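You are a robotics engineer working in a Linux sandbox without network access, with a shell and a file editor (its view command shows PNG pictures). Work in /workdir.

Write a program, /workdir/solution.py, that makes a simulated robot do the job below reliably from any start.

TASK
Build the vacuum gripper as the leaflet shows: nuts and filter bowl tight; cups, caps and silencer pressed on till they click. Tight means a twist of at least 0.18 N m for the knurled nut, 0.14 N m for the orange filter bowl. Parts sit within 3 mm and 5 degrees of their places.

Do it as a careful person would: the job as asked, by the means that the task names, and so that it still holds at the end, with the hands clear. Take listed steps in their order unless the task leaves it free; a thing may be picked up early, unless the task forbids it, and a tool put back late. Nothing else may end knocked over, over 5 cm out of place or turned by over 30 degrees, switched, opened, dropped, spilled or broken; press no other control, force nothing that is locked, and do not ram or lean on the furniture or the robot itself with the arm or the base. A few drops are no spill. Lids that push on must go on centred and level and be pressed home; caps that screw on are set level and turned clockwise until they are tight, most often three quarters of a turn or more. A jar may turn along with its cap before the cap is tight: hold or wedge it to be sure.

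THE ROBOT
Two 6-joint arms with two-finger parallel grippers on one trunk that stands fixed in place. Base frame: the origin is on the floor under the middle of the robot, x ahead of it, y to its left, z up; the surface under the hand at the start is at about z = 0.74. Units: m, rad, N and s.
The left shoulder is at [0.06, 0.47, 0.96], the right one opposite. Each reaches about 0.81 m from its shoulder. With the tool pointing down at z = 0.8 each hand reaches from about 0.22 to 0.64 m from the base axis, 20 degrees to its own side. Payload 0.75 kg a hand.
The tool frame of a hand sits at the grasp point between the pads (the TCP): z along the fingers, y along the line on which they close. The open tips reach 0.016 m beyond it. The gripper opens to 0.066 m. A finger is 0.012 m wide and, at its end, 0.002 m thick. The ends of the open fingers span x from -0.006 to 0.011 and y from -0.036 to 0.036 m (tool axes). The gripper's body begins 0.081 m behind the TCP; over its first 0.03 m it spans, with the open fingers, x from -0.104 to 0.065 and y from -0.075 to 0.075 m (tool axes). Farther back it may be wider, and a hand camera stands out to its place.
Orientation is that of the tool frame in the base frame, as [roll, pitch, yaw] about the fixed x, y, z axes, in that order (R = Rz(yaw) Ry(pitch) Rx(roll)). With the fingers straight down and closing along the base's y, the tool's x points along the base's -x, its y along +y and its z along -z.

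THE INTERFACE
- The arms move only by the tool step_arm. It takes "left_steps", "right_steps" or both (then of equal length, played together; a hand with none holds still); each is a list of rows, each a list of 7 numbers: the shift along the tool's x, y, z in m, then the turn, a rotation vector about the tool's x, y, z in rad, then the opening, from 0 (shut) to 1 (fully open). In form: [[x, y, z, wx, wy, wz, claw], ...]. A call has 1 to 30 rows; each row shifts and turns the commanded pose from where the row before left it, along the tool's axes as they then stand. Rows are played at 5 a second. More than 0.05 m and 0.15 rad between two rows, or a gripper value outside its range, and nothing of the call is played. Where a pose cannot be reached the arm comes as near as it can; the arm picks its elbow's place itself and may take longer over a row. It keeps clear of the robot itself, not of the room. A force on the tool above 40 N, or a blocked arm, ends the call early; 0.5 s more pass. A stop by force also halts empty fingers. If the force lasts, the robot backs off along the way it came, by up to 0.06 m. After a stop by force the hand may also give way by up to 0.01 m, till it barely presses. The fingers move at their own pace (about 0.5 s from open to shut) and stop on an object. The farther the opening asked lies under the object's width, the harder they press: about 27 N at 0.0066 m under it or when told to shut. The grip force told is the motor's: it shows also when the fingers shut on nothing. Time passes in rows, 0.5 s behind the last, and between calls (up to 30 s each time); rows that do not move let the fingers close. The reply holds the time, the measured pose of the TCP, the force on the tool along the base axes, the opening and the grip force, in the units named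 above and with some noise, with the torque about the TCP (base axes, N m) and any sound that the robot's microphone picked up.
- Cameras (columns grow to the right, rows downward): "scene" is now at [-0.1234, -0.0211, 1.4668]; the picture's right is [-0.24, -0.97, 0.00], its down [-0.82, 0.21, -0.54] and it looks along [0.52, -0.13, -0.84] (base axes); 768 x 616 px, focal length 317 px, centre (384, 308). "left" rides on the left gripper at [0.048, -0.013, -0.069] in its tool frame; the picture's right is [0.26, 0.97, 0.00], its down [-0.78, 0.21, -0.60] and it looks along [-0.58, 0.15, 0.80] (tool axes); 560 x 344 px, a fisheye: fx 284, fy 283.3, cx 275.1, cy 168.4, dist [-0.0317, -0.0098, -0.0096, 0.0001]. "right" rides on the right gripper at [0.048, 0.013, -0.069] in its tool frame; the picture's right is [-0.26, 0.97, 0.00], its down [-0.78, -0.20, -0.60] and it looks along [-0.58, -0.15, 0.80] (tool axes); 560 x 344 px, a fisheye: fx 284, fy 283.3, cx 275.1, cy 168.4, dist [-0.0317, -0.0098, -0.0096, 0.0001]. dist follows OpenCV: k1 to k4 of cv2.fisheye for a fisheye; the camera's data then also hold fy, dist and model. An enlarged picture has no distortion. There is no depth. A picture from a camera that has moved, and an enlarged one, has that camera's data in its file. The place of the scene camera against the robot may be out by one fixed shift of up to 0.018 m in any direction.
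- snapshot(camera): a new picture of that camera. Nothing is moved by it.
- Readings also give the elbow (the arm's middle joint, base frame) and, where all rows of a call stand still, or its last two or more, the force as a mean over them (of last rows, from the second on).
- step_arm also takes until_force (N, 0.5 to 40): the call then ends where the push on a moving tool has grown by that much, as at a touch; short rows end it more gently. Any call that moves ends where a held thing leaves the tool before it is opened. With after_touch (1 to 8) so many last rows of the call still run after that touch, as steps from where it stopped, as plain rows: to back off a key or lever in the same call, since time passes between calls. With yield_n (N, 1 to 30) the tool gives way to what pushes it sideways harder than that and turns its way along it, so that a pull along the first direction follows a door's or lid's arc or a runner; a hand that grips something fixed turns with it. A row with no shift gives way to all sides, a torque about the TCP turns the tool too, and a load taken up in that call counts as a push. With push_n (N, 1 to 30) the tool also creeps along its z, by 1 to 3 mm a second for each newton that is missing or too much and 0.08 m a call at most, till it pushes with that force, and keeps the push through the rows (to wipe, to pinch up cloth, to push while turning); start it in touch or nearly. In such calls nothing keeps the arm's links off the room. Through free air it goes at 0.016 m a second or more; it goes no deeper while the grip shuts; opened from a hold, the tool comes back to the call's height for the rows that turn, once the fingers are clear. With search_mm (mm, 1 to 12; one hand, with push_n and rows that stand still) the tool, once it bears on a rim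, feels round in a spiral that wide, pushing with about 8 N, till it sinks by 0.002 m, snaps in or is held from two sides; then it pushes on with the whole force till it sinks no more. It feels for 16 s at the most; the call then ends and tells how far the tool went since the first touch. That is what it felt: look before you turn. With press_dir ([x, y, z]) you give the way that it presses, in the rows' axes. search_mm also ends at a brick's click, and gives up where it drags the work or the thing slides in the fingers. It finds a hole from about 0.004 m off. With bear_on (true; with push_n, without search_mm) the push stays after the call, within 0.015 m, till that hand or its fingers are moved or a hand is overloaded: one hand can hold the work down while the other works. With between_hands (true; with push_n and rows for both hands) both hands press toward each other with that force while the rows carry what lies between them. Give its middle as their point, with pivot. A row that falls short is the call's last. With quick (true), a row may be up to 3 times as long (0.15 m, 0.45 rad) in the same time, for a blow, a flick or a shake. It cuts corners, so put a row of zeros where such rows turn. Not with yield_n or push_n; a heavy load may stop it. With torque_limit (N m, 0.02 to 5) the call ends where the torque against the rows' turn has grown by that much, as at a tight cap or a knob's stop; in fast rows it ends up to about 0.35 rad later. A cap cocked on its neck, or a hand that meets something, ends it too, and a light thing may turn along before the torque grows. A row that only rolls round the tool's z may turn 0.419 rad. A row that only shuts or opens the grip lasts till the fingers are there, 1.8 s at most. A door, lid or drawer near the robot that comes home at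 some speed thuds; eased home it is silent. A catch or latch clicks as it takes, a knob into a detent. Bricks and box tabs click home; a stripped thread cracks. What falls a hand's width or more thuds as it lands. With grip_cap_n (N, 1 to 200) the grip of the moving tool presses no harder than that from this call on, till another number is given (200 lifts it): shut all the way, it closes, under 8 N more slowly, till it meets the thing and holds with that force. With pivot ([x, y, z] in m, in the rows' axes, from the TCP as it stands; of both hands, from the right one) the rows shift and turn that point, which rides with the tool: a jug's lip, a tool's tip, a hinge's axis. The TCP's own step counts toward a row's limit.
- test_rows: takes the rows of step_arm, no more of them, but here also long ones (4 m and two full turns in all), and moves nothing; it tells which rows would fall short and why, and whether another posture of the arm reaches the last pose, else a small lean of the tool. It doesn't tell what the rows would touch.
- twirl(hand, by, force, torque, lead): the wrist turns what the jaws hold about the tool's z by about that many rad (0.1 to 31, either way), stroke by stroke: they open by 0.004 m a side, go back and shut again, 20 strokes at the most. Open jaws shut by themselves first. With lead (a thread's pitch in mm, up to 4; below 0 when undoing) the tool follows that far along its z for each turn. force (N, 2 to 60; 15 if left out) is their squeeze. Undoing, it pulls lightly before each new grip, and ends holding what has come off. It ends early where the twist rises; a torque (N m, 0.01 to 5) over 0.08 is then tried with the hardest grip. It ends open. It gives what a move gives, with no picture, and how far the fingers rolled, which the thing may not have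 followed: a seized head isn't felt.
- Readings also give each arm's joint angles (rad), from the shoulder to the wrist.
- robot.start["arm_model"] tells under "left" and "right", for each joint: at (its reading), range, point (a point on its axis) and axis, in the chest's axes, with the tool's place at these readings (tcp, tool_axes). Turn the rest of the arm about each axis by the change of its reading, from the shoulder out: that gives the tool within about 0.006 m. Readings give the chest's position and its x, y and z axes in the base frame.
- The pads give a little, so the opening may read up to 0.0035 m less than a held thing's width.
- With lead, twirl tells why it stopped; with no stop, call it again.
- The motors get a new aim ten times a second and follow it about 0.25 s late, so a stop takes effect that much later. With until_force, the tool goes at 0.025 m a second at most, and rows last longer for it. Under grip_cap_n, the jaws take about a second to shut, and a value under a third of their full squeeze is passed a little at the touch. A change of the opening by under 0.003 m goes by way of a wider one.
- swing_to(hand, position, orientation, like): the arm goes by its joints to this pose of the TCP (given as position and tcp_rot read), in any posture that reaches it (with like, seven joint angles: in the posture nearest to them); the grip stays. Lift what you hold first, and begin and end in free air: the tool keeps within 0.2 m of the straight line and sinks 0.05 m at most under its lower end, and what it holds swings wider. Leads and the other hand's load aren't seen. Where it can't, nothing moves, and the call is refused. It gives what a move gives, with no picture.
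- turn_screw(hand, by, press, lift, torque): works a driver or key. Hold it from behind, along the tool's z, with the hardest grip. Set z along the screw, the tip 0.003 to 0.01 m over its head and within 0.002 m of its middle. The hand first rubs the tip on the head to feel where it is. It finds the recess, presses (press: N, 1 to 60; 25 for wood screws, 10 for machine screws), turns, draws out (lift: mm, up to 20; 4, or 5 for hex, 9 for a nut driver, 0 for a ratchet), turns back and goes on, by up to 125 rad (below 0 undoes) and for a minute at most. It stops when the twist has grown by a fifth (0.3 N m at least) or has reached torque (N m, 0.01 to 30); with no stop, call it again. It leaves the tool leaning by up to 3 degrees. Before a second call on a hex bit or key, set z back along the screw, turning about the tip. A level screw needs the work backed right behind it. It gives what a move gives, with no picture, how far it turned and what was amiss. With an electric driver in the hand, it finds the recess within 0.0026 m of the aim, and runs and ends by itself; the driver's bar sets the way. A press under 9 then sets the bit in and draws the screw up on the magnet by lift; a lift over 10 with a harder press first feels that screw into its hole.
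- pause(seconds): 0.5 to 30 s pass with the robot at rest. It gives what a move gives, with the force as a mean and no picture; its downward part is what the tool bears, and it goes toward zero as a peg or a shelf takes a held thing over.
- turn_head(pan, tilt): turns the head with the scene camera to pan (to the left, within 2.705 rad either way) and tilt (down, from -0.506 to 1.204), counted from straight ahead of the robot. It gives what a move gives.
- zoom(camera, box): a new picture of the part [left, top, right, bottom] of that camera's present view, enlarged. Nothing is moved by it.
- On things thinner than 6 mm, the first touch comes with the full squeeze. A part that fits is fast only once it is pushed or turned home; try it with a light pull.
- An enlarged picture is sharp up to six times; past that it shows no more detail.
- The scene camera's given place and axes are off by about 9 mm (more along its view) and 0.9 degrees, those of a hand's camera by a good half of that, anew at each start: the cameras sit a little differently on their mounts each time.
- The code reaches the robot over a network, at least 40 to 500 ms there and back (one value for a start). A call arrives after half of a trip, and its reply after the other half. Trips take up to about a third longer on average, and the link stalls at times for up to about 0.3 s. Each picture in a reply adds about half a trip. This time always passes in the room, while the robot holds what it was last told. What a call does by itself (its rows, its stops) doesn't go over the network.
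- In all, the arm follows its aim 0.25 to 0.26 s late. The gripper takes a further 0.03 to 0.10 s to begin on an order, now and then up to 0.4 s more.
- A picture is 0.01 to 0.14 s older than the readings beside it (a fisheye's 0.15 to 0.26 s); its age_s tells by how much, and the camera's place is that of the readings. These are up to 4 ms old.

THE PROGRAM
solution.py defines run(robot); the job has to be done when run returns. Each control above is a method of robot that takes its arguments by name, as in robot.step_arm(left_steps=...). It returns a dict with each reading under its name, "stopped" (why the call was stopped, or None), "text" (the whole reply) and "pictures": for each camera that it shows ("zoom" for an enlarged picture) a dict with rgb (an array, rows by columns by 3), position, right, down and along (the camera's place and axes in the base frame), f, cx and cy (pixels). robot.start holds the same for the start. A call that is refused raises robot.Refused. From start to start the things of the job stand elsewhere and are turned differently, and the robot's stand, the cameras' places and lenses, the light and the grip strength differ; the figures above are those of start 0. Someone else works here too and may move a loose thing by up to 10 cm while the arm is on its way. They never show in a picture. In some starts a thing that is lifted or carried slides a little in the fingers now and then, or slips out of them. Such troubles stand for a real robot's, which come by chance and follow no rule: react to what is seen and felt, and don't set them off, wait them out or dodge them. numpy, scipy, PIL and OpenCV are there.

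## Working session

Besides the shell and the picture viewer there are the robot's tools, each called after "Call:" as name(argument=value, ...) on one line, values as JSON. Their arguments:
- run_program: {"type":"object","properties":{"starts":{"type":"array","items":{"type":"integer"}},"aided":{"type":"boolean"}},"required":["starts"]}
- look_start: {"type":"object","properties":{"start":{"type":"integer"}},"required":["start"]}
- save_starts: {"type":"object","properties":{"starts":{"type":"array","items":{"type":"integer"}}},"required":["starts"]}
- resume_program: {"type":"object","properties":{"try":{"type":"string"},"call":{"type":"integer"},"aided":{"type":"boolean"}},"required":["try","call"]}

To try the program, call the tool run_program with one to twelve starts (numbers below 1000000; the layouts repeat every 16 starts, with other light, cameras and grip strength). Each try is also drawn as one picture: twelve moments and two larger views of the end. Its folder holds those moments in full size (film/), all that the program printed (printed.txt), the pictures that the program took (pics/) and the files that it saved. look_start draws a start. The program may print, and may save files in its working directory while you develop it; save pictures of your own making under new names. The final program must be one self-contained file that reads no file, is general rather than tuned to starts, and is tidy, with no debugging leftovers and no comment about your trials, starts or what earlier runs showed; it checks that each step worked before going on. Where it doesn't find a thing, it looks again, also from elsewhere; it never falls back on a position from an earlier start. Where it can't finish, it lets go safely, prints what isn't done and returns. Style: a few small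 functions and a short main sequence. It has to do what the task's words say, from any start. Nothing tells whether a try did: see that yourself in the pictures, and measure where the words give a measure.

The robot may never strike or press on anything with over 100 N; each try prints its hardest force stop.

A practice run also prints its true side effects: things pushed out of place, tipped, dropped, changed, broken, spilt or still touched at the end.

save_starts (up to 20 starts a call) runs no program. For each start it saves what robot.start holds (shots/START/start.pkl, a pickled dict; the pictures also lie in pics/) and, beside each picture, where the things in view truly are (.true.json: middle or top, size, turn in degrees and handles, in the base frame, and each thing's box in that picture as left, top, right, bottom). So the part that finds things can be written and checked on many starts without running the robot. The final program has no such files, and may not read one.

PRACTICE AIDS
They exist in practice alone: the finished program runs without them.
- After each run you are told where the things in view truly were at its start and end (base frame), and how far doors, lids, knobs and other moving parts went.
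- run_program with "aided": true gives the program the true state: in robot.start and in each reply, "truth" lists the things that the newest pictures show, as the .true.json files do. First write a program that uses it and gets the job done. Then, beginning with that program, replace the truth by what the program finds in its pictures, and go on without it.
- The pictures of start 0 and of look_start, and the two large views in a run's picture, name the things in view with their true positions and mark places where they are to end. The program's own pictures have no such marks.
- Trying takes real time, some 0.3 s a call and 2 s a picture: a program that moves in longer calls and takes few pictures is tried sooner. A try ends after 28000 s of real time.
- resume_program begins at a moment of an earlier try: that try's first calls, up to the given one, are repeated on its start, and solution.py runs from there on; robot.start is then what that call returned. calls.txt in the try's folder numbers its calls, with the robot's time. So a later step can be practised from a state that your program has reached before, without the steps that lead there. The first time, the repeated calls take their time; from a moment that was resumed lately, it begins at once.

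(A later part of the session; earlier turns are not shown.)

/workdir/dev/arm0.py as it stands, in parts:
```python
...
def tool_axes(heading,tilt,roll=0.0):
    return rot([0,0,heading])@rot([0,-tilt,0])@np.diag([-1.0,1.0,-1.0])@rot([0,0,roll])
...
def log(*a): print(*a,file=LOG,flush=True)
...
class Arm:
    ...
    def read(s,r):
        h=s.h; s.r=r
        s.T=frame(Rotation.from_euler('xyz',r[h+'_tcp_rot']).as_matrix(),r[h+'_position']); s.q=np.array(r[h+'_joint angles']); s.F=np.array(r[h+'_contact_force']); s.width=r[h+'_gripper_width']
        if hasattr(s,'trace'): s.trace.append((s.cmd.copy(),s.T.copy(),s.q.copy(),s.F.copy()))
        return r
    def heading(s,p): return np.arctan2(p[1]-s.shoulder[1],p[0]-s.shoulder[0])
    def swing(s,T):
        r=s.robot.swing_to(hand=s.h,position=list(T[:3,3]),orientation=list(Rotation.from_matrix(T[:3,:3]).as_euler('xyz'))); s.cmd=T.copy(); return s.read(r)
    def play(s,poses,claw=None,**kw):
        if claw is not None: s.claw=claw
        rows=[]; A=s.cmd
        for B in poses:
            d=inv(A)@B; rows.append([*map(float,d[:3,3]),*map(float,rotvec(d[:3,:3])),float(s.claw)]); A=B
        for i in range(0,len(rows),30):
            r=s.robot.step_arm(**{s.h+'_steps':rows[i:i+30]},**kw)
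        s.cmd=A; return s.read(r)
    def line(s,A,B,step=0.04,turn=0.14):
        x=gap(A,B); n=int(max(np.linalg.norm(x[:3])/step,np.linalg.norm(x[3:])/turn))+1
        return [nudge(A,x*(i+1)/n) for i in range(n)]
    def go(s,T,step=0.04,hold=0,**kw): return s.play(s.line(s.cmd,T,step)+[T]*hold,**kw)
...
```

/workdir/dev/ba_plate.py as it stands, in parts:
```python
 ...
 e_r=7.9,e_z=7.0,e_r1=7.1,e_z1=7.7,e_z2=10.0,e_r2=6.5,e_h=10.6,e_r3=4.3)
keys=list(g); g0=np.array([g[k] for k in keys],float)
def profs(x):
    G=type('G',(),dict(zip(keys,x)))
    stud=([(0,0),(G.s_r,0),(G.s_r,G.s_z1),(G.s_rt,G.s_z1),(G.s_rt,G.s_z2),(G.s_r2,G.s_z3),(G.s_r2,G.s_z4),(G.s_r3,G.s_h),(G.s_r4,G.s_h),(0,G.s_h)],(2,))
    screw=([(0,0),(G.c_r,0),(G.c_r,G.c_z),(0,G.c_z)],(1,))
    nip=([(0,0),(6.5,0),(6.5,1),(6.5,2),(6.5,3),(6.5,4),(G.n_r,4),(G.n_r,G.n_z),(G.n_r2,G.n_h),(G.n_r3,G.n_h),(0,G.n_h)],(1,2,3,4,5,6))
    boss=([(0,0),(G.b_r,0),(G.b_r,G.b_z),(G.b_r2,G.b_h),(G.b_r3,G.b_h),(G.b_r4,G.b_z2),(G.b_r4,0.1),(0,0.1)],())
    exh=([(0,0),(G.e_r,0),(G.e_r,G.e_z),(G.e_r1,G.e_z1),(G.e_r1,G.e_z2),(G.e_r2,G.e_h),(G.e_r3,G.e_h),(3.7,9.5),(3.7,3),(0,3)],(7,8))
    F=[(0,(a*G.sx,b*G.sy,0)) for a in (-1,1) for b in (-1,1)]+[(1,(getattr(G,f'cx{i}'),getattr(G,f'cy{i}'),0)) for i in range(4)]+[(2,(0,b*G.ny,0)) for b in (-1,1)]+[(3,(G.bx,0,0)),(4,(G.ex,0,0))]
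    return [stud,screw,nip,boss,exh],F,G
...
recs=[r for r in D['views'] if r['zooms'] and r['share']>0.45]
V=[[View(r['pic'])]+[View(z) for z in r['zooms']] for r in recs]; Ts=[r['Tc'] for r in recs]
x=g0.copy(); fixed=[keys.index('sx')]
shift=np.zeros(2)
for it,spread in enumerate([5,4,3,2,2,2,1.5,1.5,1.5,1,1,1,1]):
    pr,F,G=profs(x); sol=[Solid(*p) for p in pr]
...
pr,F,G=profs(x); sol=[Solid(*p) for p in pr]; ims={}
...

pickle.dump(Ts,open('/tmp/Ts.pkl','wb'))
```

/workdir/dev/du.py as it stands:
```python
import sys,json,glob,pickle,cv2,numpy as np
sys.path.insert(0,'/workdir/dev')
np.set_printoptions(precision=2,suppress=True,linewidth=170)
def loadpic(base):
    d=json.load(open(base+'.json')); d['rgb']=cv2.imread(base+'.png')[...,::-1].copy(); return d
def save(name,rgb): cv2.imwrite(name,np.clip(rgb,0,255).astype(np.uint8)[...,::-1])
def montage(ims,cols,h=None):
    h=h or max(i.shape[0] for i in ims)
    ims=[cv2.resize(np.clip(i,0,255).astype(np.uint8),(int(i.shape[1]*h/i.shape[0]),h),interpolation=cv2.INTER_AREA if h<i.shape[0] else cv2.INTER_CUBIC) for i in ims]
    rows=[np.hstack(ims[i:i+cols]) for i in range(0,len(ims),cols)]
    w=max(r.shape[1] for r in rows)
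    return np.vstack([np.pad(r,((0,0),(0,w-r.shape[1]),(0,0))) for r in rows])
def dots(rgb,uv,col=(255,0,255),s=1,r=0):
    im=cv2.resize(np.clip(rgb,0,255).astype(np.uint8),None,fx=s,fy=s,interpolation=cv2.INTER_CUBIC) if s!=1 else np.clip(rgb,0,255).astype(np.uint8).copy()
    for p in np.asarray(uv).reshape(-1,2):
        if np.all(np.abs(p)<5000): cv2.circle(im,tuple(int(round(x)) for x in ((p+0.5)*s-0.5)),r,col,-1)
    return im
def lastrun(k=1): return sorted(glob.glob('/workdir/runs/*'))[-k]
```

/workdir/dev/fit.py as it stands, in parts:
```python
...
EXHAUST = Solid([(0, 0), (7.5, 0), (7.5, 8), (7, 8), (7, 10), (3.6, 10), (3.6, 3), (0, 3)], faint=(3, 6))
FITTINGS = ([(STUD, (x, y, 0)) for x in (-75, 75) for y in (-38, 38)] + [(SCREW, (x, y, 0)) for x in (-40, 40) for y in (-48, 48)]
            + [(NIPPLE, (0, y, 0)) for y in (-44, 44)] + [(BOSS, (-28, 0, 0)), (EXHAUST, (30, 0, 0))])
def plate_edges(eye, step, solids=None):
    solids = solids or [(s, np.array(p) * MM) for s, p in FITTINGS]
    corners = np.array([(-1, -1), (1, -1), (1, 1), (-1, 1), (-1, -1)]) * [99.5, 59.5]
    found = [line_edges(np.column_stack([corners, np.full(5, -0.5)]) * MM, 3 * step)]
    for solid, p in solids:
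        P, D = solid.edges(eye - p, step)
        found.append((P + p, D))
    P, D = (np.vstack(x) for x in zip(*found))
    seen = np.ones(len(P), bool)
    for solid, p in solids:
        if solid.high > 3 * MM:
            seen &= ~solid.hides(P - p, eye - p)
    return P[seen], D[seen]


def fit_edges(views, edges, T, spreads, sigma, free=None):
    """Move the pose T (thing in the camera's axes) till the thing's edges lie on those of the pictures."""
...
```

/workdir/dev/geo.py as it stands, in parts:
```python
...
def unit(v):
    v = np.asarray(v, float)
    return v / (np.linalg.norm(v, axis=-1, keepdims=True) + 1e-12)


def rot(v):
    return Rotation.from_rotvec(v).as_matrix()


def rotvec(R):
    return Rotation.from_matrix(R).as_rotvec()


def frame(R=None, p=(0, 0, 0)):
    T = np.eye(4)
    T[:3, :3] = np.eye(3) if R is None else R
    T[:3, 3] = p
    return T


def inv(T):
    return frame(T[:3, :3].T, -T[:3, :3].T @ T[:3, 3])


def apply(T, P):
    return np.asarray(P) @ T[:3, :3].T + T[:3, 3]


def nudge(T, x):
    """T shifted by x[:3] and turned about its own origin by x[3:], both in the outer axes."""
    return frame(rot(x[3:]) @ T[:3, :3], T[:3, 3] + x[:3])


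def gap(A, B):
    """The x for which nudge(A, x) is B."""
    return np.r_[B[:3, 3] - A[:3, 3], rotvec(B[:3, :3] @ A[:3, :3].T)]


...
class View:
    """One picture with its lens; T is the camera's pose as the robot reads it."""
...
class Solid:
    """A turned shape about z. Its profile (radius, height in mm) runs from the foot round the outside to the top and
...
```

View /tmp/a.png

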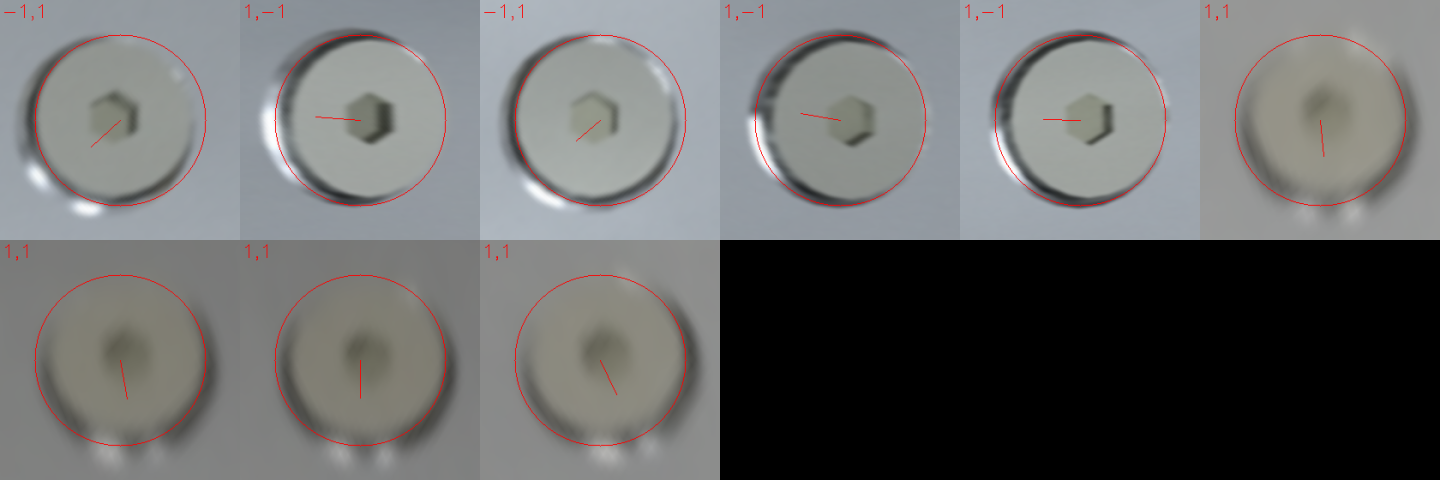

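```bash
cd /workdir; python3 - <<'EOF'
s=open('dev/ba_plate.py').read()
a=s.index("g=dict("); b=s.index("keys=list")
s=s[:a]+"""g=dict(sx=75,sy=38,cx=40,cy=48,ny=44,bx=-28,ex=30,px=99.3,py=59.2,pz=-0.8,z0=0,
 s_r=4.85,s_z1=14.6,s_rt=4.95,s_z2=28.1,s_z3=29.9,s_r2=3.5,s_z4=38.4,s_r3=2.4,s_h=40,s_r4=1.6,
 c_r0=5.1,c_r=4.5,c_z=0.7,n_r=4.2,n_z=11.4,n_r2=3,n_h=13,n_r3=1.88,
 b_r=13.5,b_z=7.1,b_r2=12.7,b_h=8,b_r3=8.26,b_r4=7.45,b_z2=7.1,
 e_r=8,e_z=7.4,e_r1=7.0,e_z1=8,e_z2=10.4,e_r2=6.4,e_h=11,e_r3=4.3)
"""+s[b:]
s=s.replace("[(1,(getattr(G,f'cx{i}'),getattr(G,f'cy{i}'),0)) for i in range(4)]","[(1,(a*G.cx,b*G.cy,0)) for a in (-1,1) for b in (-1,1)]")
s=s.replace("screw=([(0,0),(G.c_r,0),(G.c_r,G.c_z),(0,G.c_z)],(1,))","screw=([(0,0),(G.c_r0,0),(G.c_r,G.c_z),(0,G.c_z)],())")
s=s.replace("(G.s_r,0)","(G.s_r,G.z0)").replace("(G.b_r,0)","(G.b_r,G.z0)").replace("(G.e_r,0)","(G.e_r,G.z0)").replace("(G.b_r4,0.1)","(G.b_r4,G.z0+0.1)")
s=s.replace("Ts=[r['Tc'] for r in recs]","Ts=[T@frame(None,[0,0,-0.0006]) for T in pickle.load(open('/tmp/Ts.pkl','rb'))]").replace("open('/tmp/Ts.pkl','wb')","open('/tmp/Ts2.pkl','wb')").replace("[5,4,3,2,2,2,1.5,1.5,1.5,1,1,1,1]","[2,2,1.5,1.5,1.5,1,1,1,1,1]").replace("fixed=[keys.index('sx')]","fixed=[keys.index('sx'),keys.index('s_h')]")
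open('dev/ba_plate.py','w').write(s)
EOF
python3 dev/ba_plate.py | tail -2
```

```text
9 0.4392738769141336 0.42664687137585133 [-0.15  0.43]
{'sx': 75.0, 'sy': 37.99, 'cx': 39.93, 'cy': 48.03, 'ny': 43.99, 'bx': -27.98, 'ex': 30.01, 'px': 99.28, 'py': 59.08, 'pz': -0.9, 'z0': 0.26, 's_r': 4.83, 's_z1': 14.57, 's_rt': 4.95, 's_z2': 28.07, 's_z3': 29.83, 's_r2': 3.51, 's_z4': 38.36, 's_r3': 2.41, 's_h': 40.0, 's_r4': 1.62, 'c_r0': 5.36, 'c_r': 4.27, 'c_z': 0.55, 'n_r': 4.21, 'n_z': 11.37, 'n_r2': 3.01, 'n_h': 12.91, 'n_r3': 1.86, 'b_r': 13.49, 'b_z': 7.09, 'b_r2': 12.68, 'b_h': 7.92, 'b_r3': 8.26, 'b_r4': 7.44, 'b_z2': 7.08, 'e_r': 8.0, 'e_z': 7.27, 'e_r1': 7.01, 'e_z1': 7.75, 'e_z2': 10.36, 'e_r2': 6.74, 'e_h': 10.49, 'e_r3': 4.26}
```

```bash
cd /workdir; python3 - <<'EOF'
s=open('dev/fit.py').read()
a=s.index("STUD = "); b=s.index("FITTINGS = ")
s=s[:a]+"""STUD = Solid([(0, 0.2), (4.83, 0.2), (4.83, 14.57), (4.95, 14.57), (4.95, 28.07), (3.5, 29.85), (3.5, 38.36), (2.4, 40),
              (1.6, 40), (0, 40)], faint=(2,))
SCREW = Solid([(0, 0), (5.35, 0), (4.3, 0.55), (0, 0.55)])
NIPPLE = Solid([(0, 0), (6.5, 0), (6.5, 1.4), (6.5, 2.8), (6.5, 4.2), (4.2, 4.2), (4.2, 11.37), (3, 12.92), (1.86, 12.92),
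                (0, 12.92)], faint=(1, 2, 3, 4, 5))
BOSS = Solid([(0, 0.2), (13.5, 0.2), (13.5, 7.1), (12.7, 7.92), (8.26, 7.92), (7.45, 7.1), (7.45, 0.3), (0, 0.3)])
EXHAUST = Solid([(0, 0.2), (8, 0.2), (8, 7.27), (7, 7.75), (7, 10.4), (4.26, 10.5), (3.7, 9.5), (3.7, 3), (0, 3)], faint=(6, 7))
"""+s[b:]
s=s.replace("[99.5, 59.5]","[99.28, 59.08]").replace("np.full(5, -0.5)","np.full(5, -0.9)")
open('dev/fit.py','w').write(s)
EOF
cat > dev/kin.py <<'EOF'
from geo import *
JOINTS=[0,1,3,4,5,6]
class Kin:
    def __init__(s,m,chest=(0,0,0.9601)):
        s.q0=np.array(m['at'])[JOINTS]; s.pt=np.array(m['point'])[JOINTS]+chest; s.ax=unit(np.array(m['axis'])[JOINTS])
        s.T0=frame(Rotation.from_matrix(np.array(m['tool_axes']).T).as_matrix(),np.array(m['tcp'])+chest); s.range=np.array(m['range'])[JOINTS]
    def fk(s,q):
        A=np.eye(4); pts=[];axs=[]
        for R,p,a in zip(rot(s.ax*(q-s.q0)[:,None]),s.pt,s.ax):
            pts.append(apply(A,p)); axs.append(A[:3,:3]@a); A=A@frame(R,p-R@p)
        T=A@s.T0; axs=np.array(axs); pts=np.array(pts)
        return T,np.vstack([np.cross(axs,T[:3,3]-pts).T,axs.T]),pts
    def ik(s,T,q):
        q=np.array(q,float)
        for _ in range(30):
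            A,J,_p=s.fk(q); e=gap(A,T)
            if np.abs(e).max()<1e-6: break
            q+=np.clip(np.linalg.solve(J.T@J+1e-6*np.eye(6),J.T@e),-.3,.3)
        return q
EOF
cat > /tmp/m.py <<'EOF'
import sys,time; sys.path.insert(0,'/workdir/dev')
from ba import *
from kin import *
D=pickle.load(open('/workdir/runs/005_start13/D.pkl','rb'))
out=[]
for rec in D['views']:
    v=View(rec['pic']); v.c=v.c+[-0.15,0.43]
    T,share,C=fit_edges([v]+[View(z) for z in rec['zooms']],lambda e:plate_edges(e,0.001),rec['Tc'],[4,3,2,2,1.5,1.5,1,1,1],[.02]*3+[.1]*3)
    h=rec['h']; r=rec['r']; K=Kin(D['model'][h]); q=np.array(r[h+'_joint angles'])[JOINTS]
    Tr=frame(Rotation.from_euler('xyz',r[h+'_tcp_rot']).as_matrix(),r[h+'_position'])
    x=gap(K.fk(q)[0],Tr); m=inv(Tr)@v.T
    if len(out)%9==0: print(h,share,x[:3]*1000,np.degrees(x[3:]),m[:3,3]*1000,np.degrees(rotvec(m[:3,:3])),np.sqrt(np.diag(C))*[1e3,1e3,1e3,57,57,57])
    out.append(dict(h=h,T=T,share=share,C=C,q=q,Tr=Tr,cam=v.T,cmd=rec['cmd']))
pickle.dump((out,D['model']),open('/tmp/cal.pkl','wb'))
EOF
python3 /tmp/m.py
```

```text
left 0.6577318 [ 0.23 -0.03  0.03] [-0.05 -0.06  0.09] [ 47.54 -11.61 -70.61] [-31.14 -24.    72.51] [0.09 0.12 0.41 0.22 0.2  0.09]
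left 0.7285967 [0.21 0.09 0.14] [-0.   -0.07  0.06] [ 46.94 -12.11 -70.54] [-31.12 -24.01  72.44] [0.15 0.19 0.92 0.23 0.2  0.18]
left 0.7164011 [ 0.22  0.38 -0.49] [ 0.06  0.01 -0.02] [ 47.39 -11.81 -70.4 ] [-31.17 -24.02  72.44] [0.01 0.02 0.05 0.07 0.04 0.04]
right 0.57865614 [0.09 0.49 0.35] [ 0.07 -0.07  0.01] [ 47.99  12.15 -69.13] [-25.62 -33.4  100.78] [0.14 0.22 0.59 0.19 0.14 0.16]
right 0.7371562 [0.06 0.18 0.3 ] [-0.03 -0.06  0.07] [ 48.03  12.24 -69.28] [-25.68 -33.43 100.8 ] [0.08 0.1  0.27 0.12 0.09 0.11]
right 0.7110444 [0.4  0.31 0.8 ] [0.12 0.02 0.01] [ 48.58  12.65 -69.26] [-25.52 -33.43 100.8 ] [0.02 0.02 0.06 0.05 0.08 0.04]
```

```bash
cd /workdir; cat > /tmp/m.py <<'EOF'
import sys,time; sys.path.insert(0,'/workdir/dev')
from ba import *
from kin import *
out,model=pickle.load(open('/tmp/cal.pkl','rb'))
Tp0=frame(rot([0,0,np.radians(-90)]),[0.505,-0.012,0.764])
for h in ('left','right'):
    K=Kin(model[h]); R=[o for o in out if o['h']==h and o['share']>0.55]
    M0=inv(R[0]['Tr'])@R[0]['cam']
    rows=[];ys=[];extra=[]
    for o in R:
        Tr=o['cam']@inv(M0); q=K.ik(Tr,o['q']); _,J,pts=K.fk(q); Tt=Tp0@inv(o['T'])@inv(M0)
        y=gap(Tr,Tt); p=Tr[:3,3]; Rr=Tr[:3,:3]
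        sk=lambda v:np.array([[0,-v[2],v[1]],[v[2],0,-v[0]],[-v[1],v[0],0]])
        base=np.zeros((6,6)); base[:3,:3]=np.eye(3); base[:3,3:]=-sk(p-K.pt[1]); base[3:,3:]=np.eye(3)
        tool=np.zeros((6,6)); tool[:3,:3]=Rr; tool[3:,3:]=Rr
        cog=[(pts[1]+pts[2])/2,(pts[2]+pts[4])/2,(pts[4]+p)/2]; tau=np.zeros(6)
        for j in range(1,6):
            for k,(c,m) in enumerate(zip(cog,(0.8,0.9,0.9))):
                if (k==0 and j<=1) or (k==1 and j<=2) or k==2: tau[j]+=J[3:,j]@np.cross(c-pts[j],[0,0,-9.8*m])
        dq=K.ik(o['cmd'],q)-q
        extra.append(dict(base=base,tool=tool,J=J,tau=J[:,1:5]*tau[1:5],lin=J*(q-K.q0),dq=J*dq,sg=J*np.sign(dq),rotw=np.vstack([np.zeros((3,3)),np.eye(3)]),Jrot=np.vstack([0*J[:3],J[3:]]),tsg=J[:,3:]*np.sign(tau[3:]),q=q,t=tau,d=dq)); ys.append(y)
    W=np.array([1e3]*3+[57.3*4]*3); Y=np.array(ys)
    print(h,len(R))
    for names in (['base','tool'],['base','tool','J'],['base','tool','J','tau'],['base','tool','J','lin'],['base','tool','J','dq'],['base','tool','J','sg'],['base','tool','J','tsg'],['base','tool','J','tau','lin','dq']):
        A=np.vstack([np.hstack([e[n] for n in names])*W[:,None] for e in extra]); y=(Y*W).ravel()
        c=np.linalg.solve(A.T@A+10*np.eye(A.shape[1]),A.T@y); res=(y-A@c).reshape(-1,6)/W
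        print(names,res.std(0)*[1e3,1e3,1e3,57,57,57])
        if names==['base','tool','J']: r0=res; print('   ',c*1000)
    for e,r,y in zip(extra,r0,Y): print(e['q'],r*[1e3,1e3,1e3,57,57,57],np.degrees(np.linalg.solve(e['J'],r)))
EOF
python3 /tmp/m.py
```

```text
left 26
['base', 'tool'] [2.62 3.39 3.08 0.62 0.64 0.77]
['base', 'tool', 'J'] [0.47 0.39 0.65 0.1  0.12 0.07]
    [ 12.82   5.38  -1.74  10.72   6.02  -8.16   3.61   2.01  -3.46   2.55   8.74   7.25   8.13  -7.76   1.34 -47.04 -37.6   -7.24]
['base', 'tool', 'J', 'tau'] [0.47 0.38 0.64 0.09 0.13 0.07]
['base', 'tool', 'J', 'lin'] [0.3  0.32 0.63 0.1  0.11 0.07]
['base', 'tool', 'J', 'dq'] [0.46 0.39 0.64 0.1  0.12 0.07]
['base', 'tool', 'J', 'sg'] [0.43 0.38 0.62 0.09 0.13 0.07]
['base', 'tool', 'J', 'tsg'] [0.48 0.38 0.65 0.1  0.12 0.06]
['base', 'tool', 'J', 'tau', 'lin', 'dq'] [0.29 0.31 0.62 0.1  0.11 0.07]
[0.93 0.81 0.96 0.02 1.46 0.05] [ 0.69  0.1  -0.02  0.    0.05 -0.01] [-0.08  0.12 -0.22  0.03  0.13 -0.09]
[ 0.87  0.47  1.24  0.14  1.15 -0.11] [-0.1   0.35  0.04  0.02 -0.12  0.  ] [ 0.03 -0.12  0.19 -0.11 -0.14  0.03]
[ 0.59  0.16  2.2   0.48  0.21 -1.  ] [-0.22 -0.38  0.37 -0.14  0.06 -0.03] [-0.01 -0.04 -0.01  0.56  0.08 -0.49]
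[ 0.54  0.21  1.61  0.04  1.23 -0.78] [-0.32 -0.86 -0.69 -0.03 -0.05  0.11] [ 0.13  0.02  0.11 -0.02 -0.2   0.24]
[ 0.55  0.12  1.9   0.25  0.84 -0.69] [-0.41 -0.88 -0.41 -0.08  0.01  0.06] [ 0.12  0.03  0.06  0.06 -0.16  0.13]
[ 0.91  0.33  1.94 -0.9   0.3   0.75] [ 0.04  0.44 -0.84  0.05  0.15 -0.04] [-0.09  0.06  0.03  0.4  -0.09 -0.44]
[ 0.62  0.33  1.36  0.07  1.34 -0.37] [-0.71  0.07  0.76  0.12 -0.13  0.  ] [ 0.12 -0.17  0.1  -0.19  0.02  0.15]
[ 0.63  0.71  1.08  0.27  1.12 -1.11] [-0.63  0.41  0.64  0.16 -0.11 -0.  ] [ 0.07 -0.22  0.24 -0.23 -0.05  0.11]
[ 0.65  0.1   1.93  0.49  0.79 -0.85] [ 0.36 -0.1  -0.46 -0.13  0.02 -0.02] [-0.08  0.09  0.03  0.26 -0.09 -0.28]
[ 0.8   0.15  1.75  0.24  0.91 -0.17] [ 0.8   0.6  -0.87 -0.22  0.03 -0.01] [-0.23  0.02  0.21  0.37 -0.28 -0.46]
[ 0.84  0.07  1.81  0.07  1.1  -0.07] [ 0.65 -0.54  2.34  0.17  0.37  0.05] [-0.1   0.24 -0.81  0.15  0.95 -0.04]
[ 0.85  0.45  1.37 -0.03  1.19 -0.01] [ 0.19  0.3   0.02  0.03  0.11 -0.02] [-0.07  0.04 -0.08  0.08  0.13 -0.11]
[ 0.77  0.5   1.26 -0.02  1.22 -0.47] [-0.33  0.3   0.31  0.06 -0.09  0.01] [ 0.04 -0.12  0.15 -0.12 -0.05  0.08]
[ 1.24  0.29  1.99 -1.13  0.56  1.11] [ 1.33  0.63  0.49  0.07  0.21 -0.01] [-0.3  -0.1  -0.09  0.66 -0.18 -0.85]
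[ 0.71  0.43  1.4  -0.01  1.34 -0.36] [ 0.27  0.29 -0.54 -0.06 -0.01 -0.04] [-0.07 -0.    0.11  0.04 -0.15 -0.12]
[ 0.77  0.05  2.12  0.2   0.32 -0.16] [-0.19 -0.42  0.17 -0.04  0.05 -0.17] [-0.02  0.02 -0.06  0.47  0.1  -0.55]
[ 0.75  0.85  0.99  0.17  1.05 -1.04] [ 0.22  0.18 -0.29 -0.08 -0.13  0.06] [-0.01 -0.1   0.27 -0.02 -0.33  0.01]
[ 0.84  0.83  1.06 -0.1   0.98  0.46] [ 0.03 -0.24  0.25 -0.02 -0.04 -0.07] [ 0.01 -0.01 -0.02 -0.   -0.02 -0.06]
[ 0.87  0.92  0.86 -0.09  1.07 -0.07] [ 0.03 -0.08 -0.4  -0.03 -0.2  -0.  ] [ 0.05 -0.09  0.28 -0.17 -0.34  0.11]
[ 0.92  0.91  0.95 -0.16  0.94  0.45] [-0.18 -0.08 -0.17  0.   -0.11 -0.09] [ 0.04 -0.06  0.17 -0.1  -0.18  0.  ]
[ 0.71  0.75  1.28  0.25  0.65 -0.57] [-0.45  0.03  0.17 -0.05 -0.03  0.05] [ 0.03 -0.11  0.2   0.03 -0.15  0.04]
[ 0.71  0.88  0.92  0.14  1.04 -0.33] [-0.27 -0.   -0.22 -0.05 -0.14  0.07] [ 0.04 -0.17  0.39 -0.07 -0.38  0.08]
[ 0.93  0.9   0.9  -0.21  1.04  1.04] [-0.02  0.17 -0.88 -0.18  0.   -0.16] [-0.06 -0.14  0.46  0.15 -0.5  -0.17]
[ 0.81  0.9   0.89 -0.14  1.08  0.  ] [-0.36 -0.29  0.08  0.11 -0.17  0.06] [ 0.12 -0.04  0.08 -0.28 -0.05  0.26]
[ 0.8   0.83  1.11  0.08  0.77 -0.39] [ 0.1  -0.09  0.27  0.04  0.06  0.09] [ 0.01  0.04 -0.16 -0.05  0.18  0.14]
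[ 0.9   0.76  1.25 -0.34  0.74  0.58] [-0.51  0.1  -0.12  0.07 -0.07  0.04] [ 0.08 -0.04  0.12 -0.21 -0.01  0.24]
right 22
['base', 'tool'] [1.56 0.93 1.74 0.22 0.32 0.34]
['base', 'tool', 'J'] [0.32 0.3  0.31 0.08 0.06 0.07]
    [ 25.73   9.1   -0.2  -10.7    5.84   3.75  -6.02   1.34   4.2   11.01  -6.31  -6.11   3.73  -7.22   2.6  -19.44  23.05  -6.1 ]
['base', 'tool', 'J', 'tau'] [0.32 0.28 0.32 0.07 0.07 0.07]
['base', 'tool', 'J', 'lin'] [0.31 0.29 0.31 0.07 0.07 0.07]
['base', 'tool', 'J', 'dq'] [0.31 0.3  0.3  0.08 0.06 0.07]
['base', 'tool', 'J', 'sg'] [0.31 0.29 0.31 0.08 0.06 0.07]
['base', 'tool', 'J', 'tsg'] [0.33 0.33 0.31 0.07 0.06 0.07]
['base', 'tool', 'J', 'tau', 'lin', 'dq'] [0.28 0.26 0.25 0.08 0.06 0.06]
[ 0.95  0.17  2.01 -0.65  0.51  0.73] [ 0.02 -0.15 -0.17  0.06  0.05  0.04] [-0.06 -0.02  0.06  0.13 -0.13 -0.14]
[ 0.84  0.42  1.69 -0.2   0.49  0.47] [-0.2   0.05  0.46 -0.04 -0.06 -0.07] [ 0.07 -0.06  0.   -0.26  0.07  0.31]
[ 0.89  0.8   0.92 -0.02  1.42  0.74] [ 0.12  0.02 -0.26 -0.05 -0.   -0.12] [ 0.    0.08 -0.09 -0.03  0.06  0.13]
[ 0.97  0.64  1.16  0.    1.39 -0.12] [-0.25  0.38 -0.16 -0.23  0.03 -0.01] [ 0.09  0.21 -0.34 -0.1   0.34  0.12]
[ 0.88  0.34  1.85 -0.38  0.45  0.91] [-0.13  0.12  0.12  0.01 -0.04 -0.01] [ 0.04 -0.02  0.01 -0.11 -0.    0.12]
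[ 1.16  0.44  1.41 -0.26  1.08  0.28] [-0.29 -0.34  0.63 -0.07  0.05  0.14] [-0.01 -0.08 -0.01  0.08  0.14 -0.21]
[ 0.92  0.58  0.99 -0.04  1.73 -0.07] [ 0.15  0.52  0.12 -0.13  0.15 -0.06] [ 0.    0.31 -0.53  0.05  0.41  0.05]
[0.96 0.22 1.7  0.15 0.81 0.03] [-0.03 -0.34  0.28  0.03  0.06  0.13] [-0.08 -0.06  0.03  0.19  0.07 -0.3 ]
[ 0.64  0.51  1.57  0.51  0.75 -0.81] [-0.34 -0.24  0.49  0.01 -0.02 -0.03] [ 0.01 -0.13  0.13 -0.01 -0.04  0.04]
[ 0.69  0.26  1.92  0.24  0.78 -0.71] [ 0.34  0.92 -0.74  0.09  0.02  0.06] [ 0.03  0.2  -0.12  0.16 -0.1  -0.15]
[ 0.71  0.25  1.71  0.18  0.95 -0.25] [-0.44  0.16 -0.45  0.13 -0.04  0.01] [ 0.02 -0.06  0.21  0.12 -0.25 -0.08]
[ 0.82 -0.13  2.43 -0.02  0.17 -0.5 ] [ 0.89  0.08 -0.26  0.12  0.14  0.15] [-0.34  0.16 -0.11  2.67 -0.05 -2.91]
[ 0.74  0.43  1.71  0.42  0.45 -0.7 ] [-0.39 -0.16  0.32 -0.06 -0.07 -0.12] [ 0.08 -0.11  0.11 -0.38 -0.1   0.46]
[ 0.84  0.67  1.38 -0.17  0.62 -0.1 ] [ 0.47  0.19 -0.08 -0.03 -0.01 -0.03] [-0.01  0.1  -0.17 -0.04  0.1   0.04]
[ 0.82  0.71  1.28  0.02  0.7  -0.15] [ 0.18 -0.08  0.06  0.05 -0.02  0.02] [-0.03 -0.02  0.04  0.07 -0.07 -0.09]
[ 0.75  0.87  0.93  0.2   1.14 -0.55] [-0.07 -0.15 -0.   -0.02 -0.16 -0.06] [ 0.04 -0.15  0.28 -0.13 -0.26  0.08]
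[ 0.75  0.78  1.19  0.2   0.78 -0.84] [-0.22  0.03  0.05  0.05 -0.04  0.04] [ 0.01 -0.06  0.13  0.06 -0.12 -0.08]
[ 0.75  0.93  0.81  0.12  1.25 -0.47] [-0.12  0.01 -0.26  0.01 -0.03 -0.02] [ 0.01 -0.05  0.14 -0.01 -0.13  0.02]
[ 0.82  0.7   1.36  0.05  0.6  -0.29] [ 0.11 -0.33  0.08  0.   -0.01  0.03] [-0.04 -0.04  0.06  0.04 -0.03 -0.09]
[ 0.8   0.89  0.9  -0.03  1.09 -0.5 ] [ 0.44 -0.27 -0.07  0.05  0.03 -0.03] [-0.07  0.02 -0.03  0.07 -0.01 -0.06]
[ 0.88  0.8   1.13 -0.06  0.86 -0.31] [ 0.05 -0.35 -0.14 -0.05  0.   -0.02] [-0.02 -0.02  0.05 -0.04  0.    0.02]
[ 0.73  0.7   1.37  0.41  0.68 -0.84] [-0.27 -0.06 -0.02 -0.02 -0.02 -0.01] [ 0.03 -0.05  0.09 -0.05 -0.06  0.05]
```

```bash
cd /workdir; cat > /tmp/m.py <<'EOF'
import sys,time; sys.path.insert(0,'/workdir/dev')
from ba import *
from kin import *
D=pickle.load(open('/workdir/runs/005_start13/D.pkl','rb'))
np.set_printoptions(precision=1)
for h in ('left','right'):
    K=Kin(D['model'][h]); prev=None; L=[]
    for cmd,T,q,F in D['trace'][h]:
        q=K.ik(T,q[JOINTS]); qc=K.ik(cmd,q); _,J,pts=K.fk(q)
        p=T[:3,3]; cog=[(pts[1]+pts[2])/2,(pts[2]+pts[4])/2,(pts[4]+p)/2]; tau=np.zeros(6)
        for j in range(1,6):
            for k,(c,m) in enumerate(zip(cog,(0.8,0.9,0.9))):
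                if (k==0 and j<=1) or (k==1 and j<=2) or k==2: tau[j]+=J[3:,j]@np.cross(c-pts[j],[0,0,-9.8*m])
        if prev is not None:
            L.append((qc-q,qc-prev,tau))
            if h=='right': print((qc-q)*1000,(qc-prev)*1000,tau[1:5],(cmd[:3,3]-T[:3,3])*1000)
        prev=qc
    d,m,t=map(np.array,zip(*L))
    for j in range(6):
        u=np.abs(m[:,j])>0.03; A=np.column_stack([np.ones(u.sum()),np.sign(m[u,j]),t[u,j],np.sign(m[u,j])*np.abs(t[u,j])]); c=np.linalg.lstsq(A,d[u,j],rcond=1e-6)[0]; print(h,j,c*1000,(d[u,j]-A@c).std()*1000)
EOF
python3 /tmp/m.py
```

```text
left 0 [-0.5 -0.4  0.   0. ] 2.0059097358234323
left 1 [-3.9  3.  -1.6  1.3] 5.366030274866932
left 2 [ 65.1  21.8 -19.1  -3.9] 7.193743571798306
left 3 [  0.3   4.4 -29.1 -13.5] 7.6496208622736
left 4 [ 0.4 -0.2 -5.2  2.8] 6.9054294904383315
left 5 [     0.5      8.  -18569.3 -24258.3] 7.688859962215513
[ -1.4  -0.7 -25.3  -0.3   8.   -6.9] [ 825.4  781.3 -776.5    0.  -204.8    0.1] [ 8.3  4.  -0.   0.2] [4.1 3.3 8.4]
[  4.  -11.9  -4.9   0.1  -6.7  -2.2] [-158.2   -3.9  -87.1    9.2  140.3 -307.6] [ 8.4  4.  -0.   0.1] [0.7 3.3 8. ]
[  5.2 -19.1 -17.1   4.4   6.   -5.5] [ 287.8 -358.5  796.1 -654.7 -770.6 1031.3] [6.  3.7 0.2 0.3] [ 1.6  5.8 14.2]
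[  0.1   4.5 -29.4   1.5   3.5  -2.7] [-119.3  274.7 -330.9  452.9  -21.5 -260.6] [7.7 3.9 0.1 0.4] [5.6 6.3 7.9]
[  2.5  -4.8 -22.5   2.3   8.6   2.4] [  62.   371.2 -766.8  179.5  930.7  281.2] [9.5 3.9 0.  0. ] [1.1 4.3 9.4]
[  3.5 -40.7   8.8  -0.6  -8.6  -2.4] [  72.4 -197.   273.    14.6  -44.5 -865.9] [ 8.7  3.8 -0.  -0. ] [-0.5  2.2 18.2]
[  0.1 -32.9   2.7 -17.9  -4.5  18.6] [ -92.  -290.4  689.3 -397.  -932.9 1043.7] [7.  3.7 0.1 0.4] [ 2.5  1.3 16.4]
[  0.4  -6.7 -19.9  -0.8   3.1  -4.3] [ 280.4  122.1 -468.1  136.6  633.6 -647.2] [7.9 4.  0.2 0.2] [ 1.9  4.5 10.1]
[ -0.8  -0.7 -24.    0.2   8.2  -3.5] [-243.3  148.1 -423.5  216.9  660.8 -346.1] [ 8.4  3.8  0.  -0.1] [2.1 2.2 7.1]
[  3.1 -33.1   4.9   2.9  -9.9   0.4] [  43.9 -386.4  734.4  196.1 -944.1  102.2] [ 6.8  4.1 -0.1  0.3] [-1.3  1.2 15.2]
[  9.5 -12.8  -6.2  -3.3  -2.6   9.5] [-482.3  107.9  131.2  185.9  -65.8 -721.4] [ 6.8  3.6 -0.2  0.2] [1.1 4.8 7.7]
[  7.7  -3.6 -25.4   3.8   9.4   4.8] [ 170.2  207.1 -287.1  173.5   31.3 -113.8] [ 8.   3.8 -0.3  0.2] [ 1.9  7.9 10.2]
[ 13.9 -28.3   5.2 -15.1   3.5  23.7] [ 319.6 -374.2  497.3 -905.8  -24.2 1487.6] [5.7 3.4 0.2 0.1] [-2.5  2.5 10.2]
[  0.2   0.2 -20.6  -1.4   5.5   1.6] [ -278.9   126.9  -147.2   629.2    48.5 -1389. ] [ 6.3  3.4 -0.1  0.1] [4.8 4.1 5.6]
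[  4.8 -19.6 -24.1   2.1   1.7   4.4] [  24.8  -23.4 -207.7  -60.3  169.3  458.7] [ 6.7  3.9 -0.1  0.2] [ 3.9  6.7 16.9]
[ -2.2 -15.3  -2.8  37.   -5.4 -39.2] [ 106.5 -378.6  738.6 -165.9 -794.6 -293.9] [4.  3.5 0.  0.5] [1.4 2.2 7.3]
[ -2.9   0.5 -25.4   5.7   8.4  -3.7] [ -83.3  573.7 -741.2  410.2  294.  -161. ] [ 7.7  3.8 -0.1  0.4] [5.5 4.3 8.4]
[ -0.8  -6.1 -19.   -1.8   2.9   3.5] [ 102.4  235.5 -330.7 -596.4  167.9  602.7] [9.  3.9 0.1 0.4] [ 4.6  4.  10.3]
[ -1.5  -9.3 -11.3  -0.2  -0.6   4.3] [-15.9  37.8 -85.1 193.8  73.7 -51.3] [ 9.2  4.  -0.   0.4] [3.7 2.7 9.8]
[ -1.3   0.1 -33.8   3.   17.2  -2.9] [ -77.2  170.6 -369.4  184.7  453.2 -403.4] [ 9.8  4.  -0.2  0.2] [ 3.9  3.7 10.7]
[  5.2 -32.6 -10.8   0.8   1.2  -0.1] [  11.4 -123.   276.5   -4.7 -367.1 -285. ] [ 9.5  4.  -0.1  0.3] [ 2.6  6.9 23.7]
[  3.   -8.  -16.9   1.    2.6   4. ] [   1.2  169.8 -379.9  -73.   471.   377.5] [10.   4.  -0.1  0.1] [ 1.8  4.5 10.3]
[  0.9 -35.9  -0.5   7.2 -10.3  -3.5] [  66.6 -254.5  562.4  -70.7 -666.8  171.6] [ 9.1  3.9 -0.   0.4] [ 3.2  5.4 22.7]
[ -1.   -8.1 -14.   -1.4   1.1   1.5] [  -0.6   75.7 -197.4 -110.   307.9  889.3] [9.4 4.  0.  0.3] [3.8 2.9 9.6]
[ -0.3  -7.1 -19.7  -1.6   3.   -0. ] [  -24.3   145.   -286.6    26.9   194.5 -1095.3] [10.   4.1  0.   0.2] [ 3.9  3.4 11.1]
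[ -3.4 -44.2   8.   -4.9 -12.7   7. ] [  73.6 -125.9  264.2  -39.2 -243.3  197.1] [9.6 4.  0.  0.3] [ 5.4  2.3 25. ]
[  4.3 -40.6   0.7   2.8   1.9  -0.5] [-140.6 -102.7  234.7  481.8 -163.7 -544.2] [ 9.   3.8 -0.2  0.3] [ 1.   4.9 23.5]
[  5.9 -39.7 -17.6 -14.9  -5.8  16.8] [  86.  -183.9   33.2 -414.1 -423.4  842.9] [ 8.7  4.4 -0.   0.7] [ 0.2  4.6 34.3]
[  6.6 -38.9 -18.4 -23.5  -1.8  26.8] [ 0.  0. -0. -0.  0.  0.] [ 8.7  4.4 -0.   0.7] [ 0.   4.4 33.5]
[  5.1 -36.9 -16.5  -0.7   1.5   5.6] [-0.  0. -0.  0.  0. -0.] [ 8.7  4.4 -0.   0.7] [-0.7  4.  30.9]
[  5.8 -36.5 -16.2 -11.6   5.7  15.9] [ 0. -0.  0. -0. -0.  0.] [ 8.7  4.4 -0.   0.7] [-1.   3.5 29.8]
[  6.  -35.2 -15.1 -10.1   4.3  16.3] [-0.  0. -0.  0.  0. -0.] [ 8.7  4.4 -0.   0.7] [-1.2  3.6 28.7]
[  6.  -34.5 -14.3 -11.2  -0.3  16.2] [ 0.  0. -0. -0.  0.  0.] [ 8.7  4.4 -0.   0.7] [-0.9  3.8 28.6]
[  9.6 -11.1  -4.8  -5.6   3.9  10.4] [-818.4 -744.9  654.4   -0.1 1090.6   -0. ] [ 3.4  3.8 -0.  -0. ] [0.1 1.5 4.4]
right 0 [2.5 0.2 0.  0. ] 4.384280789867559
right 1 [ 3.4  1.1 -2.8  1.8] 4.256099884829432
right 2 [-16.4  46.5   1.1  -9.6] 7.328613604200124
right 3 [ -0.1  -1.8 -12.2  20.7] 9.728867445414798
right 4 [ 2.2  2.9 -6.1  2.8] 5.649106271253786
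right 5 [    3.5     0.4 43428.7 64472.4] 8.22561002524244
```

```bash
cd /workdir
cat > solution.py <<'EOF'
import sys; sys.path.insert(0,'/workdir/dev')
from arm0 import *
from kin import *
def run(robot):
    a=Arm(robot,'right'); K=Kin(robot.start['arm_model']['right']); l=Arm(robot,'left'); l.swing(frame(tool_axes(0,0),[0.33,0.47,1.0]))
    p=np.array([0.53,-0.04,0.88]); T0=frame(tool_axes(a.heading(p),0.45),p); a.go(T0,hold=2)
    rng=np.random.default_rng(0)
    def err(T):
        q=K.ik(a.T,a.q[JOINTS]); return np.r_[gap(T,a.T)[:3]*1000,(q-K.ik(T,q))*1000]
    B=np.array([0.02,-0.06,0.04,0.02,0.03,0.02]); A=np.array([0.012,0.035,0.028,0.012,0.014,0.012])
    S={'uni4':lambda:[B*s for s in (1,1,.75,.5,.25,0,0)],
       'unislow':lambda:[B*s for s in (1,1,.6,.4,.25,.15,.08,.03,0,0)],
       'd2':lambda:[A*(-1)**k*(1-k/14) for k in range(14) for _ in (0,1)]+[0*A],
       'd1':lambda:[1.3*A*(-1)**k*(1-k/16) for k in range(16)]+[0*A],
       'd2s':lambda:[A*(-1)**k*0.75**k for k in range(7) for _ in (0,1)]+[0*A]}
    for n,f in S.items():
        E=[]
        for i in range(6):
            T=nudge(T0,np.r_[rng.normal(0,0.003,3),0,0,0]); q=K.ik(T,a.q[JOINTS])
            a.play([K.fk(q+d)[0] for d in f()]); e=err(T)
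            if i>=4:
                a.read(robot.pause(seconds=1.5)); e1=err(T)
                log('   drift',(e1-e)[:3])
                for dz in (0.01,0.02,0.03):
                    T2=nudge(T,np.r_[0,0,-dz,0,0,0]); a.go(T2,step=0.0051); log('   down',dz,(err(T2)-e1))
            E.append(e)
        log(n,'mean',np.mean(E,0),'sd',np.std(E,0))
EOF
```

```text
(no output)
```

Call:
run_program(starts=[13], aided=true)

```text
start 13: the program crashed; ended at 21 s after 12 calls; force stops 0; side effects: none; picture: runs/006_start13/film.png
truly, at the start (base frame, m): blue spacer middle [0.479, 0.291, 0.756], turned -48.0 degrees; blue spacer middle [0.398, 0.085, 0.756], turned -51.0 degrees; blue spacer middle [0.58, 0.157, 0.756], turned 32.0 degrees; blue spacer middle [0.368, -0.027, 0.756], turned 173.0 degrees; filter cartridge middle [0.29, 0.142, 0.761], turned 7.0 degrees; knurled nut middle [0.334, 0.318, 0.754], turned 40.0 degrees; suction cup middle [0.353, -0.1, 0.761], turned 78.0 degrees; knurled nut middle [0.532, 0.326, 0.754], turned 113.0 degrees; suction cup middle [0.595, -0.244, 0.761], turned 74.0 degrees; knurled nut middle [0.456, 0.204, 0.754], turned -53.0 degrees; suction cup middle [0.525, -0.247, 0.761], turned 85.0 degrees; knurled nut middle [0.397, 0.28, 0.754], turned -30.0 degrees; suction cup middle [0.341, -0.296, 0.761], turned -95.0 degrees; red blanking cap middle [0.685, -0.283, 0.748], turned -76.0 degrees; red blanking cap middle [0.588, -0.347, 0.756], turned 45.0 degrees; orange filter bowl middle [0.555, 0.265, 0.764], turned -179.0 degrees
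truly, at the end (base frame, m): blue spacer middle [0.479, 0.291, 0.756], turned -48.0 degrees; blue spacer middle [0.398, 0.085, 0.756], turned -51.0 degrees; blue spacer middle [0.58, 0.157, 0.756], turned 32.0 degrees; blue spacer middle [0.368, -0.027, 0.756], turned 173.0 degrees; filter cartridge middle [0.29, 0.142, 0.761], turned 7.0 degrees; knurled nut middle [0.334, 0.318, 0.754], turned 40.0 degrees; suction cup middle [0.353, -0.1, 0.761], turned 78.0 degrees; knurled nut middle [0.532, 0.326, 0.754], turned 113.0 degrees; suction cup middle [0.595, -0.244, 0.761], turned 74.0 degrees; knurled nut middle [0.456, 0.204, 0.754], turned -53.0 degrees; suction cup middle [0.525, -0.247, 0.761], turned 85.0 degrees; knurled nut middle [0.397, 0.28, 0.754], turned -30.0 degrees; suction cup middle [0.341, -0.296, 0.761], turned -95.0 degrees; red blanking cap middle [0.685, -0.283, 0.748], turned -76.0 degrees; red blanking cap middle [0.588, -0.347, 0.756], turned 45.0 degrees; orange filter bowl middle [0.555, 0.265, 0.764], turned -179.0 degrees
Traceback (most recent call last):
  File "solution.py", line 20, in run
    a.play([K.fk(q+d)[0] for d in f()]); e=err(T)
    ~~~~~~^^^^^^^^^^^^^^^^^^^^^^^^^^^^^
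  File "/workdir/dev/arm0.py", line 26, in play
    r=s.robot.step_arm(**{s.h+'_steps':rows[i:i+30]},**kw)
Refused: row 1 steps farther than a row can; nothing moved
```

```bash
cd /workdir; d=$(ls -d runs/* | tail -1); cat $d/log.txt
```

```text
   drift [0.4 0.2 0.3]
   down 0.01 [  2.4    2.7    6.6    0.69  -2.33 -13.86  -0.45   1.19   0.68]
   down 0.02 [  2.6    2.6    6.1    0.31  -1.89 -12.97  -0.04  -0.15  -0.09]
   down 0.03 [  3.5    3.5    6.7    0.4    1.46 -21.13   0.07   3.67  -0.23]
```

```bash
cd /workdir; python3 - <<'EOF'
s=open('dev/arm0.py').read()
s=s.replace("""        for B in poses:
            d=inv(A)@B; rows.append([*map(float,d[:3,3]),*map(float,rotvec(d[:3,:3])),float(s.claw)]); A=B
""","""        for C in poses:
          for B in s.line(A,C,0.048,0.145):
            d=inv(A)@B; rows.append([*map(float,d[:3,3]),*map(float,rotvec(d[:3,:3])),float(s.claw)]); A=B
""")
open('dev/arm0.py','w').write(s)
s=open('solution.py').read()
s=s.replace("B=np.array([0.02,-0.06,0.04,0.02,0.03,0.02])","B=np.array([0.02,-0.06,-0.04,0.02,0.03,0.02])").replace("0.53,-0.04,0.88","0.53,-0.04,0.86").replace("for dz in (0.01,0.02,0.03)","for dz in (0.005,0.01,0.02)").replace("step=0.0051","step=0.0051,hold=1")
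open('solution.py','w').write(s)
EOF
```

```text
(no output)
```

Call:
run_program(starts=[13], aided=true)

```text
start 13: the program ran to its end; ended at 203 s after 78 calls; force stops 0; side effects: none; picture: runs/007_start13/film.png
truly, at the start (base frame, m): blue spacer middle [0.479, 0.291, 0.756], turned -48.0 degrees; blue spacer middle [0.398, 0.085, 0.756], turned -51.0 degrees; blue spacer middle [0.58, 0.157, 0.756], turned 32.0 degrees; blue spacer middle [0.368, -0.027, 0.756], turned 173.0 degrees; filter cartridge middle [0.29, 0.142, 0.761], turned 7.0 degrees; knurled nut middle [0.334, 0.318, 0.754], turned 40.0 degrees; suction cup middle [0.353, -0.1, 0.761], turned 78.0 degrees; knurled nut middle [0.532, 0.326, 0.754], turned 113.0 degrees; suction cup middle [0.595, -0.244, 0.761], turned 74.0 degrees; knurled nut middle [0.456, 0.204, 0.754], turned -53.0 degrees; suction cup middle [0.525, -0.247, 0.761], turned 85.0 degrees; knurled nut middle [0.397, 0.28, 0.754], turned -30.0 degrees; suction cup middle [0.341, -0.296, 0.761], turned -95.0 degrees; red blanking cap middle [0.685, -0.283, 0.748], turned -76.0 degrees; red blanking cap middle [0.588, -0.347, 0.756], turned 45.0 degrees; orange filter bowl middle [0.555, 0.265, 0.764], turned -179.0 degrees
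truly, at the end (base frame, m): blue spacer middle [0.479, 0.291, 0.756], turned -48.0 degrees; blue spacer middle [0.398, 0.085, 0.756], turned -51.0 degrees; blue spacer middle [0.58, 0.157, 0.756], turned 32.0 degrees; blue spacer middle [0.368, -0.027, 0.756], turned 173.0 degrees; filter cartridge middle [0.29, 0.142, 0.761], turned 7.0 degrees; knurled nut middle [0.334, 0.318, 0.754], turned 40.0 degrees; suction cup middle [0.353, -0.1, 0.761], turned 78.0 degrees; knurled nut middle [0.532, 0.326, 0.754], turned 113.0 degrees; suction cup middle [0.595, -0.244, 0.761], turned 74.0 degrees; knurled nut middle [0.456, 0.204, 0.754], turned -53.0 degrees; suction cup middle [0.525, -0.247, 0.761], turned 85.0 degrees; knurled nut middle [0.397, 0.28, 0.754], turned -30.0 degrees; suction cup middle [0.341, -0.296, 0.761], turned -95.0 degrees; red blanking cap middle [0.588, -0.347, 0.756], turned 45.0 degrees; orange filter bowl middle [0.555, 0.265, 0.764], turned -179.0 degrees; bronze silencer middle [0.509, -0.145, 0.766], turned 68.0 degrees
```

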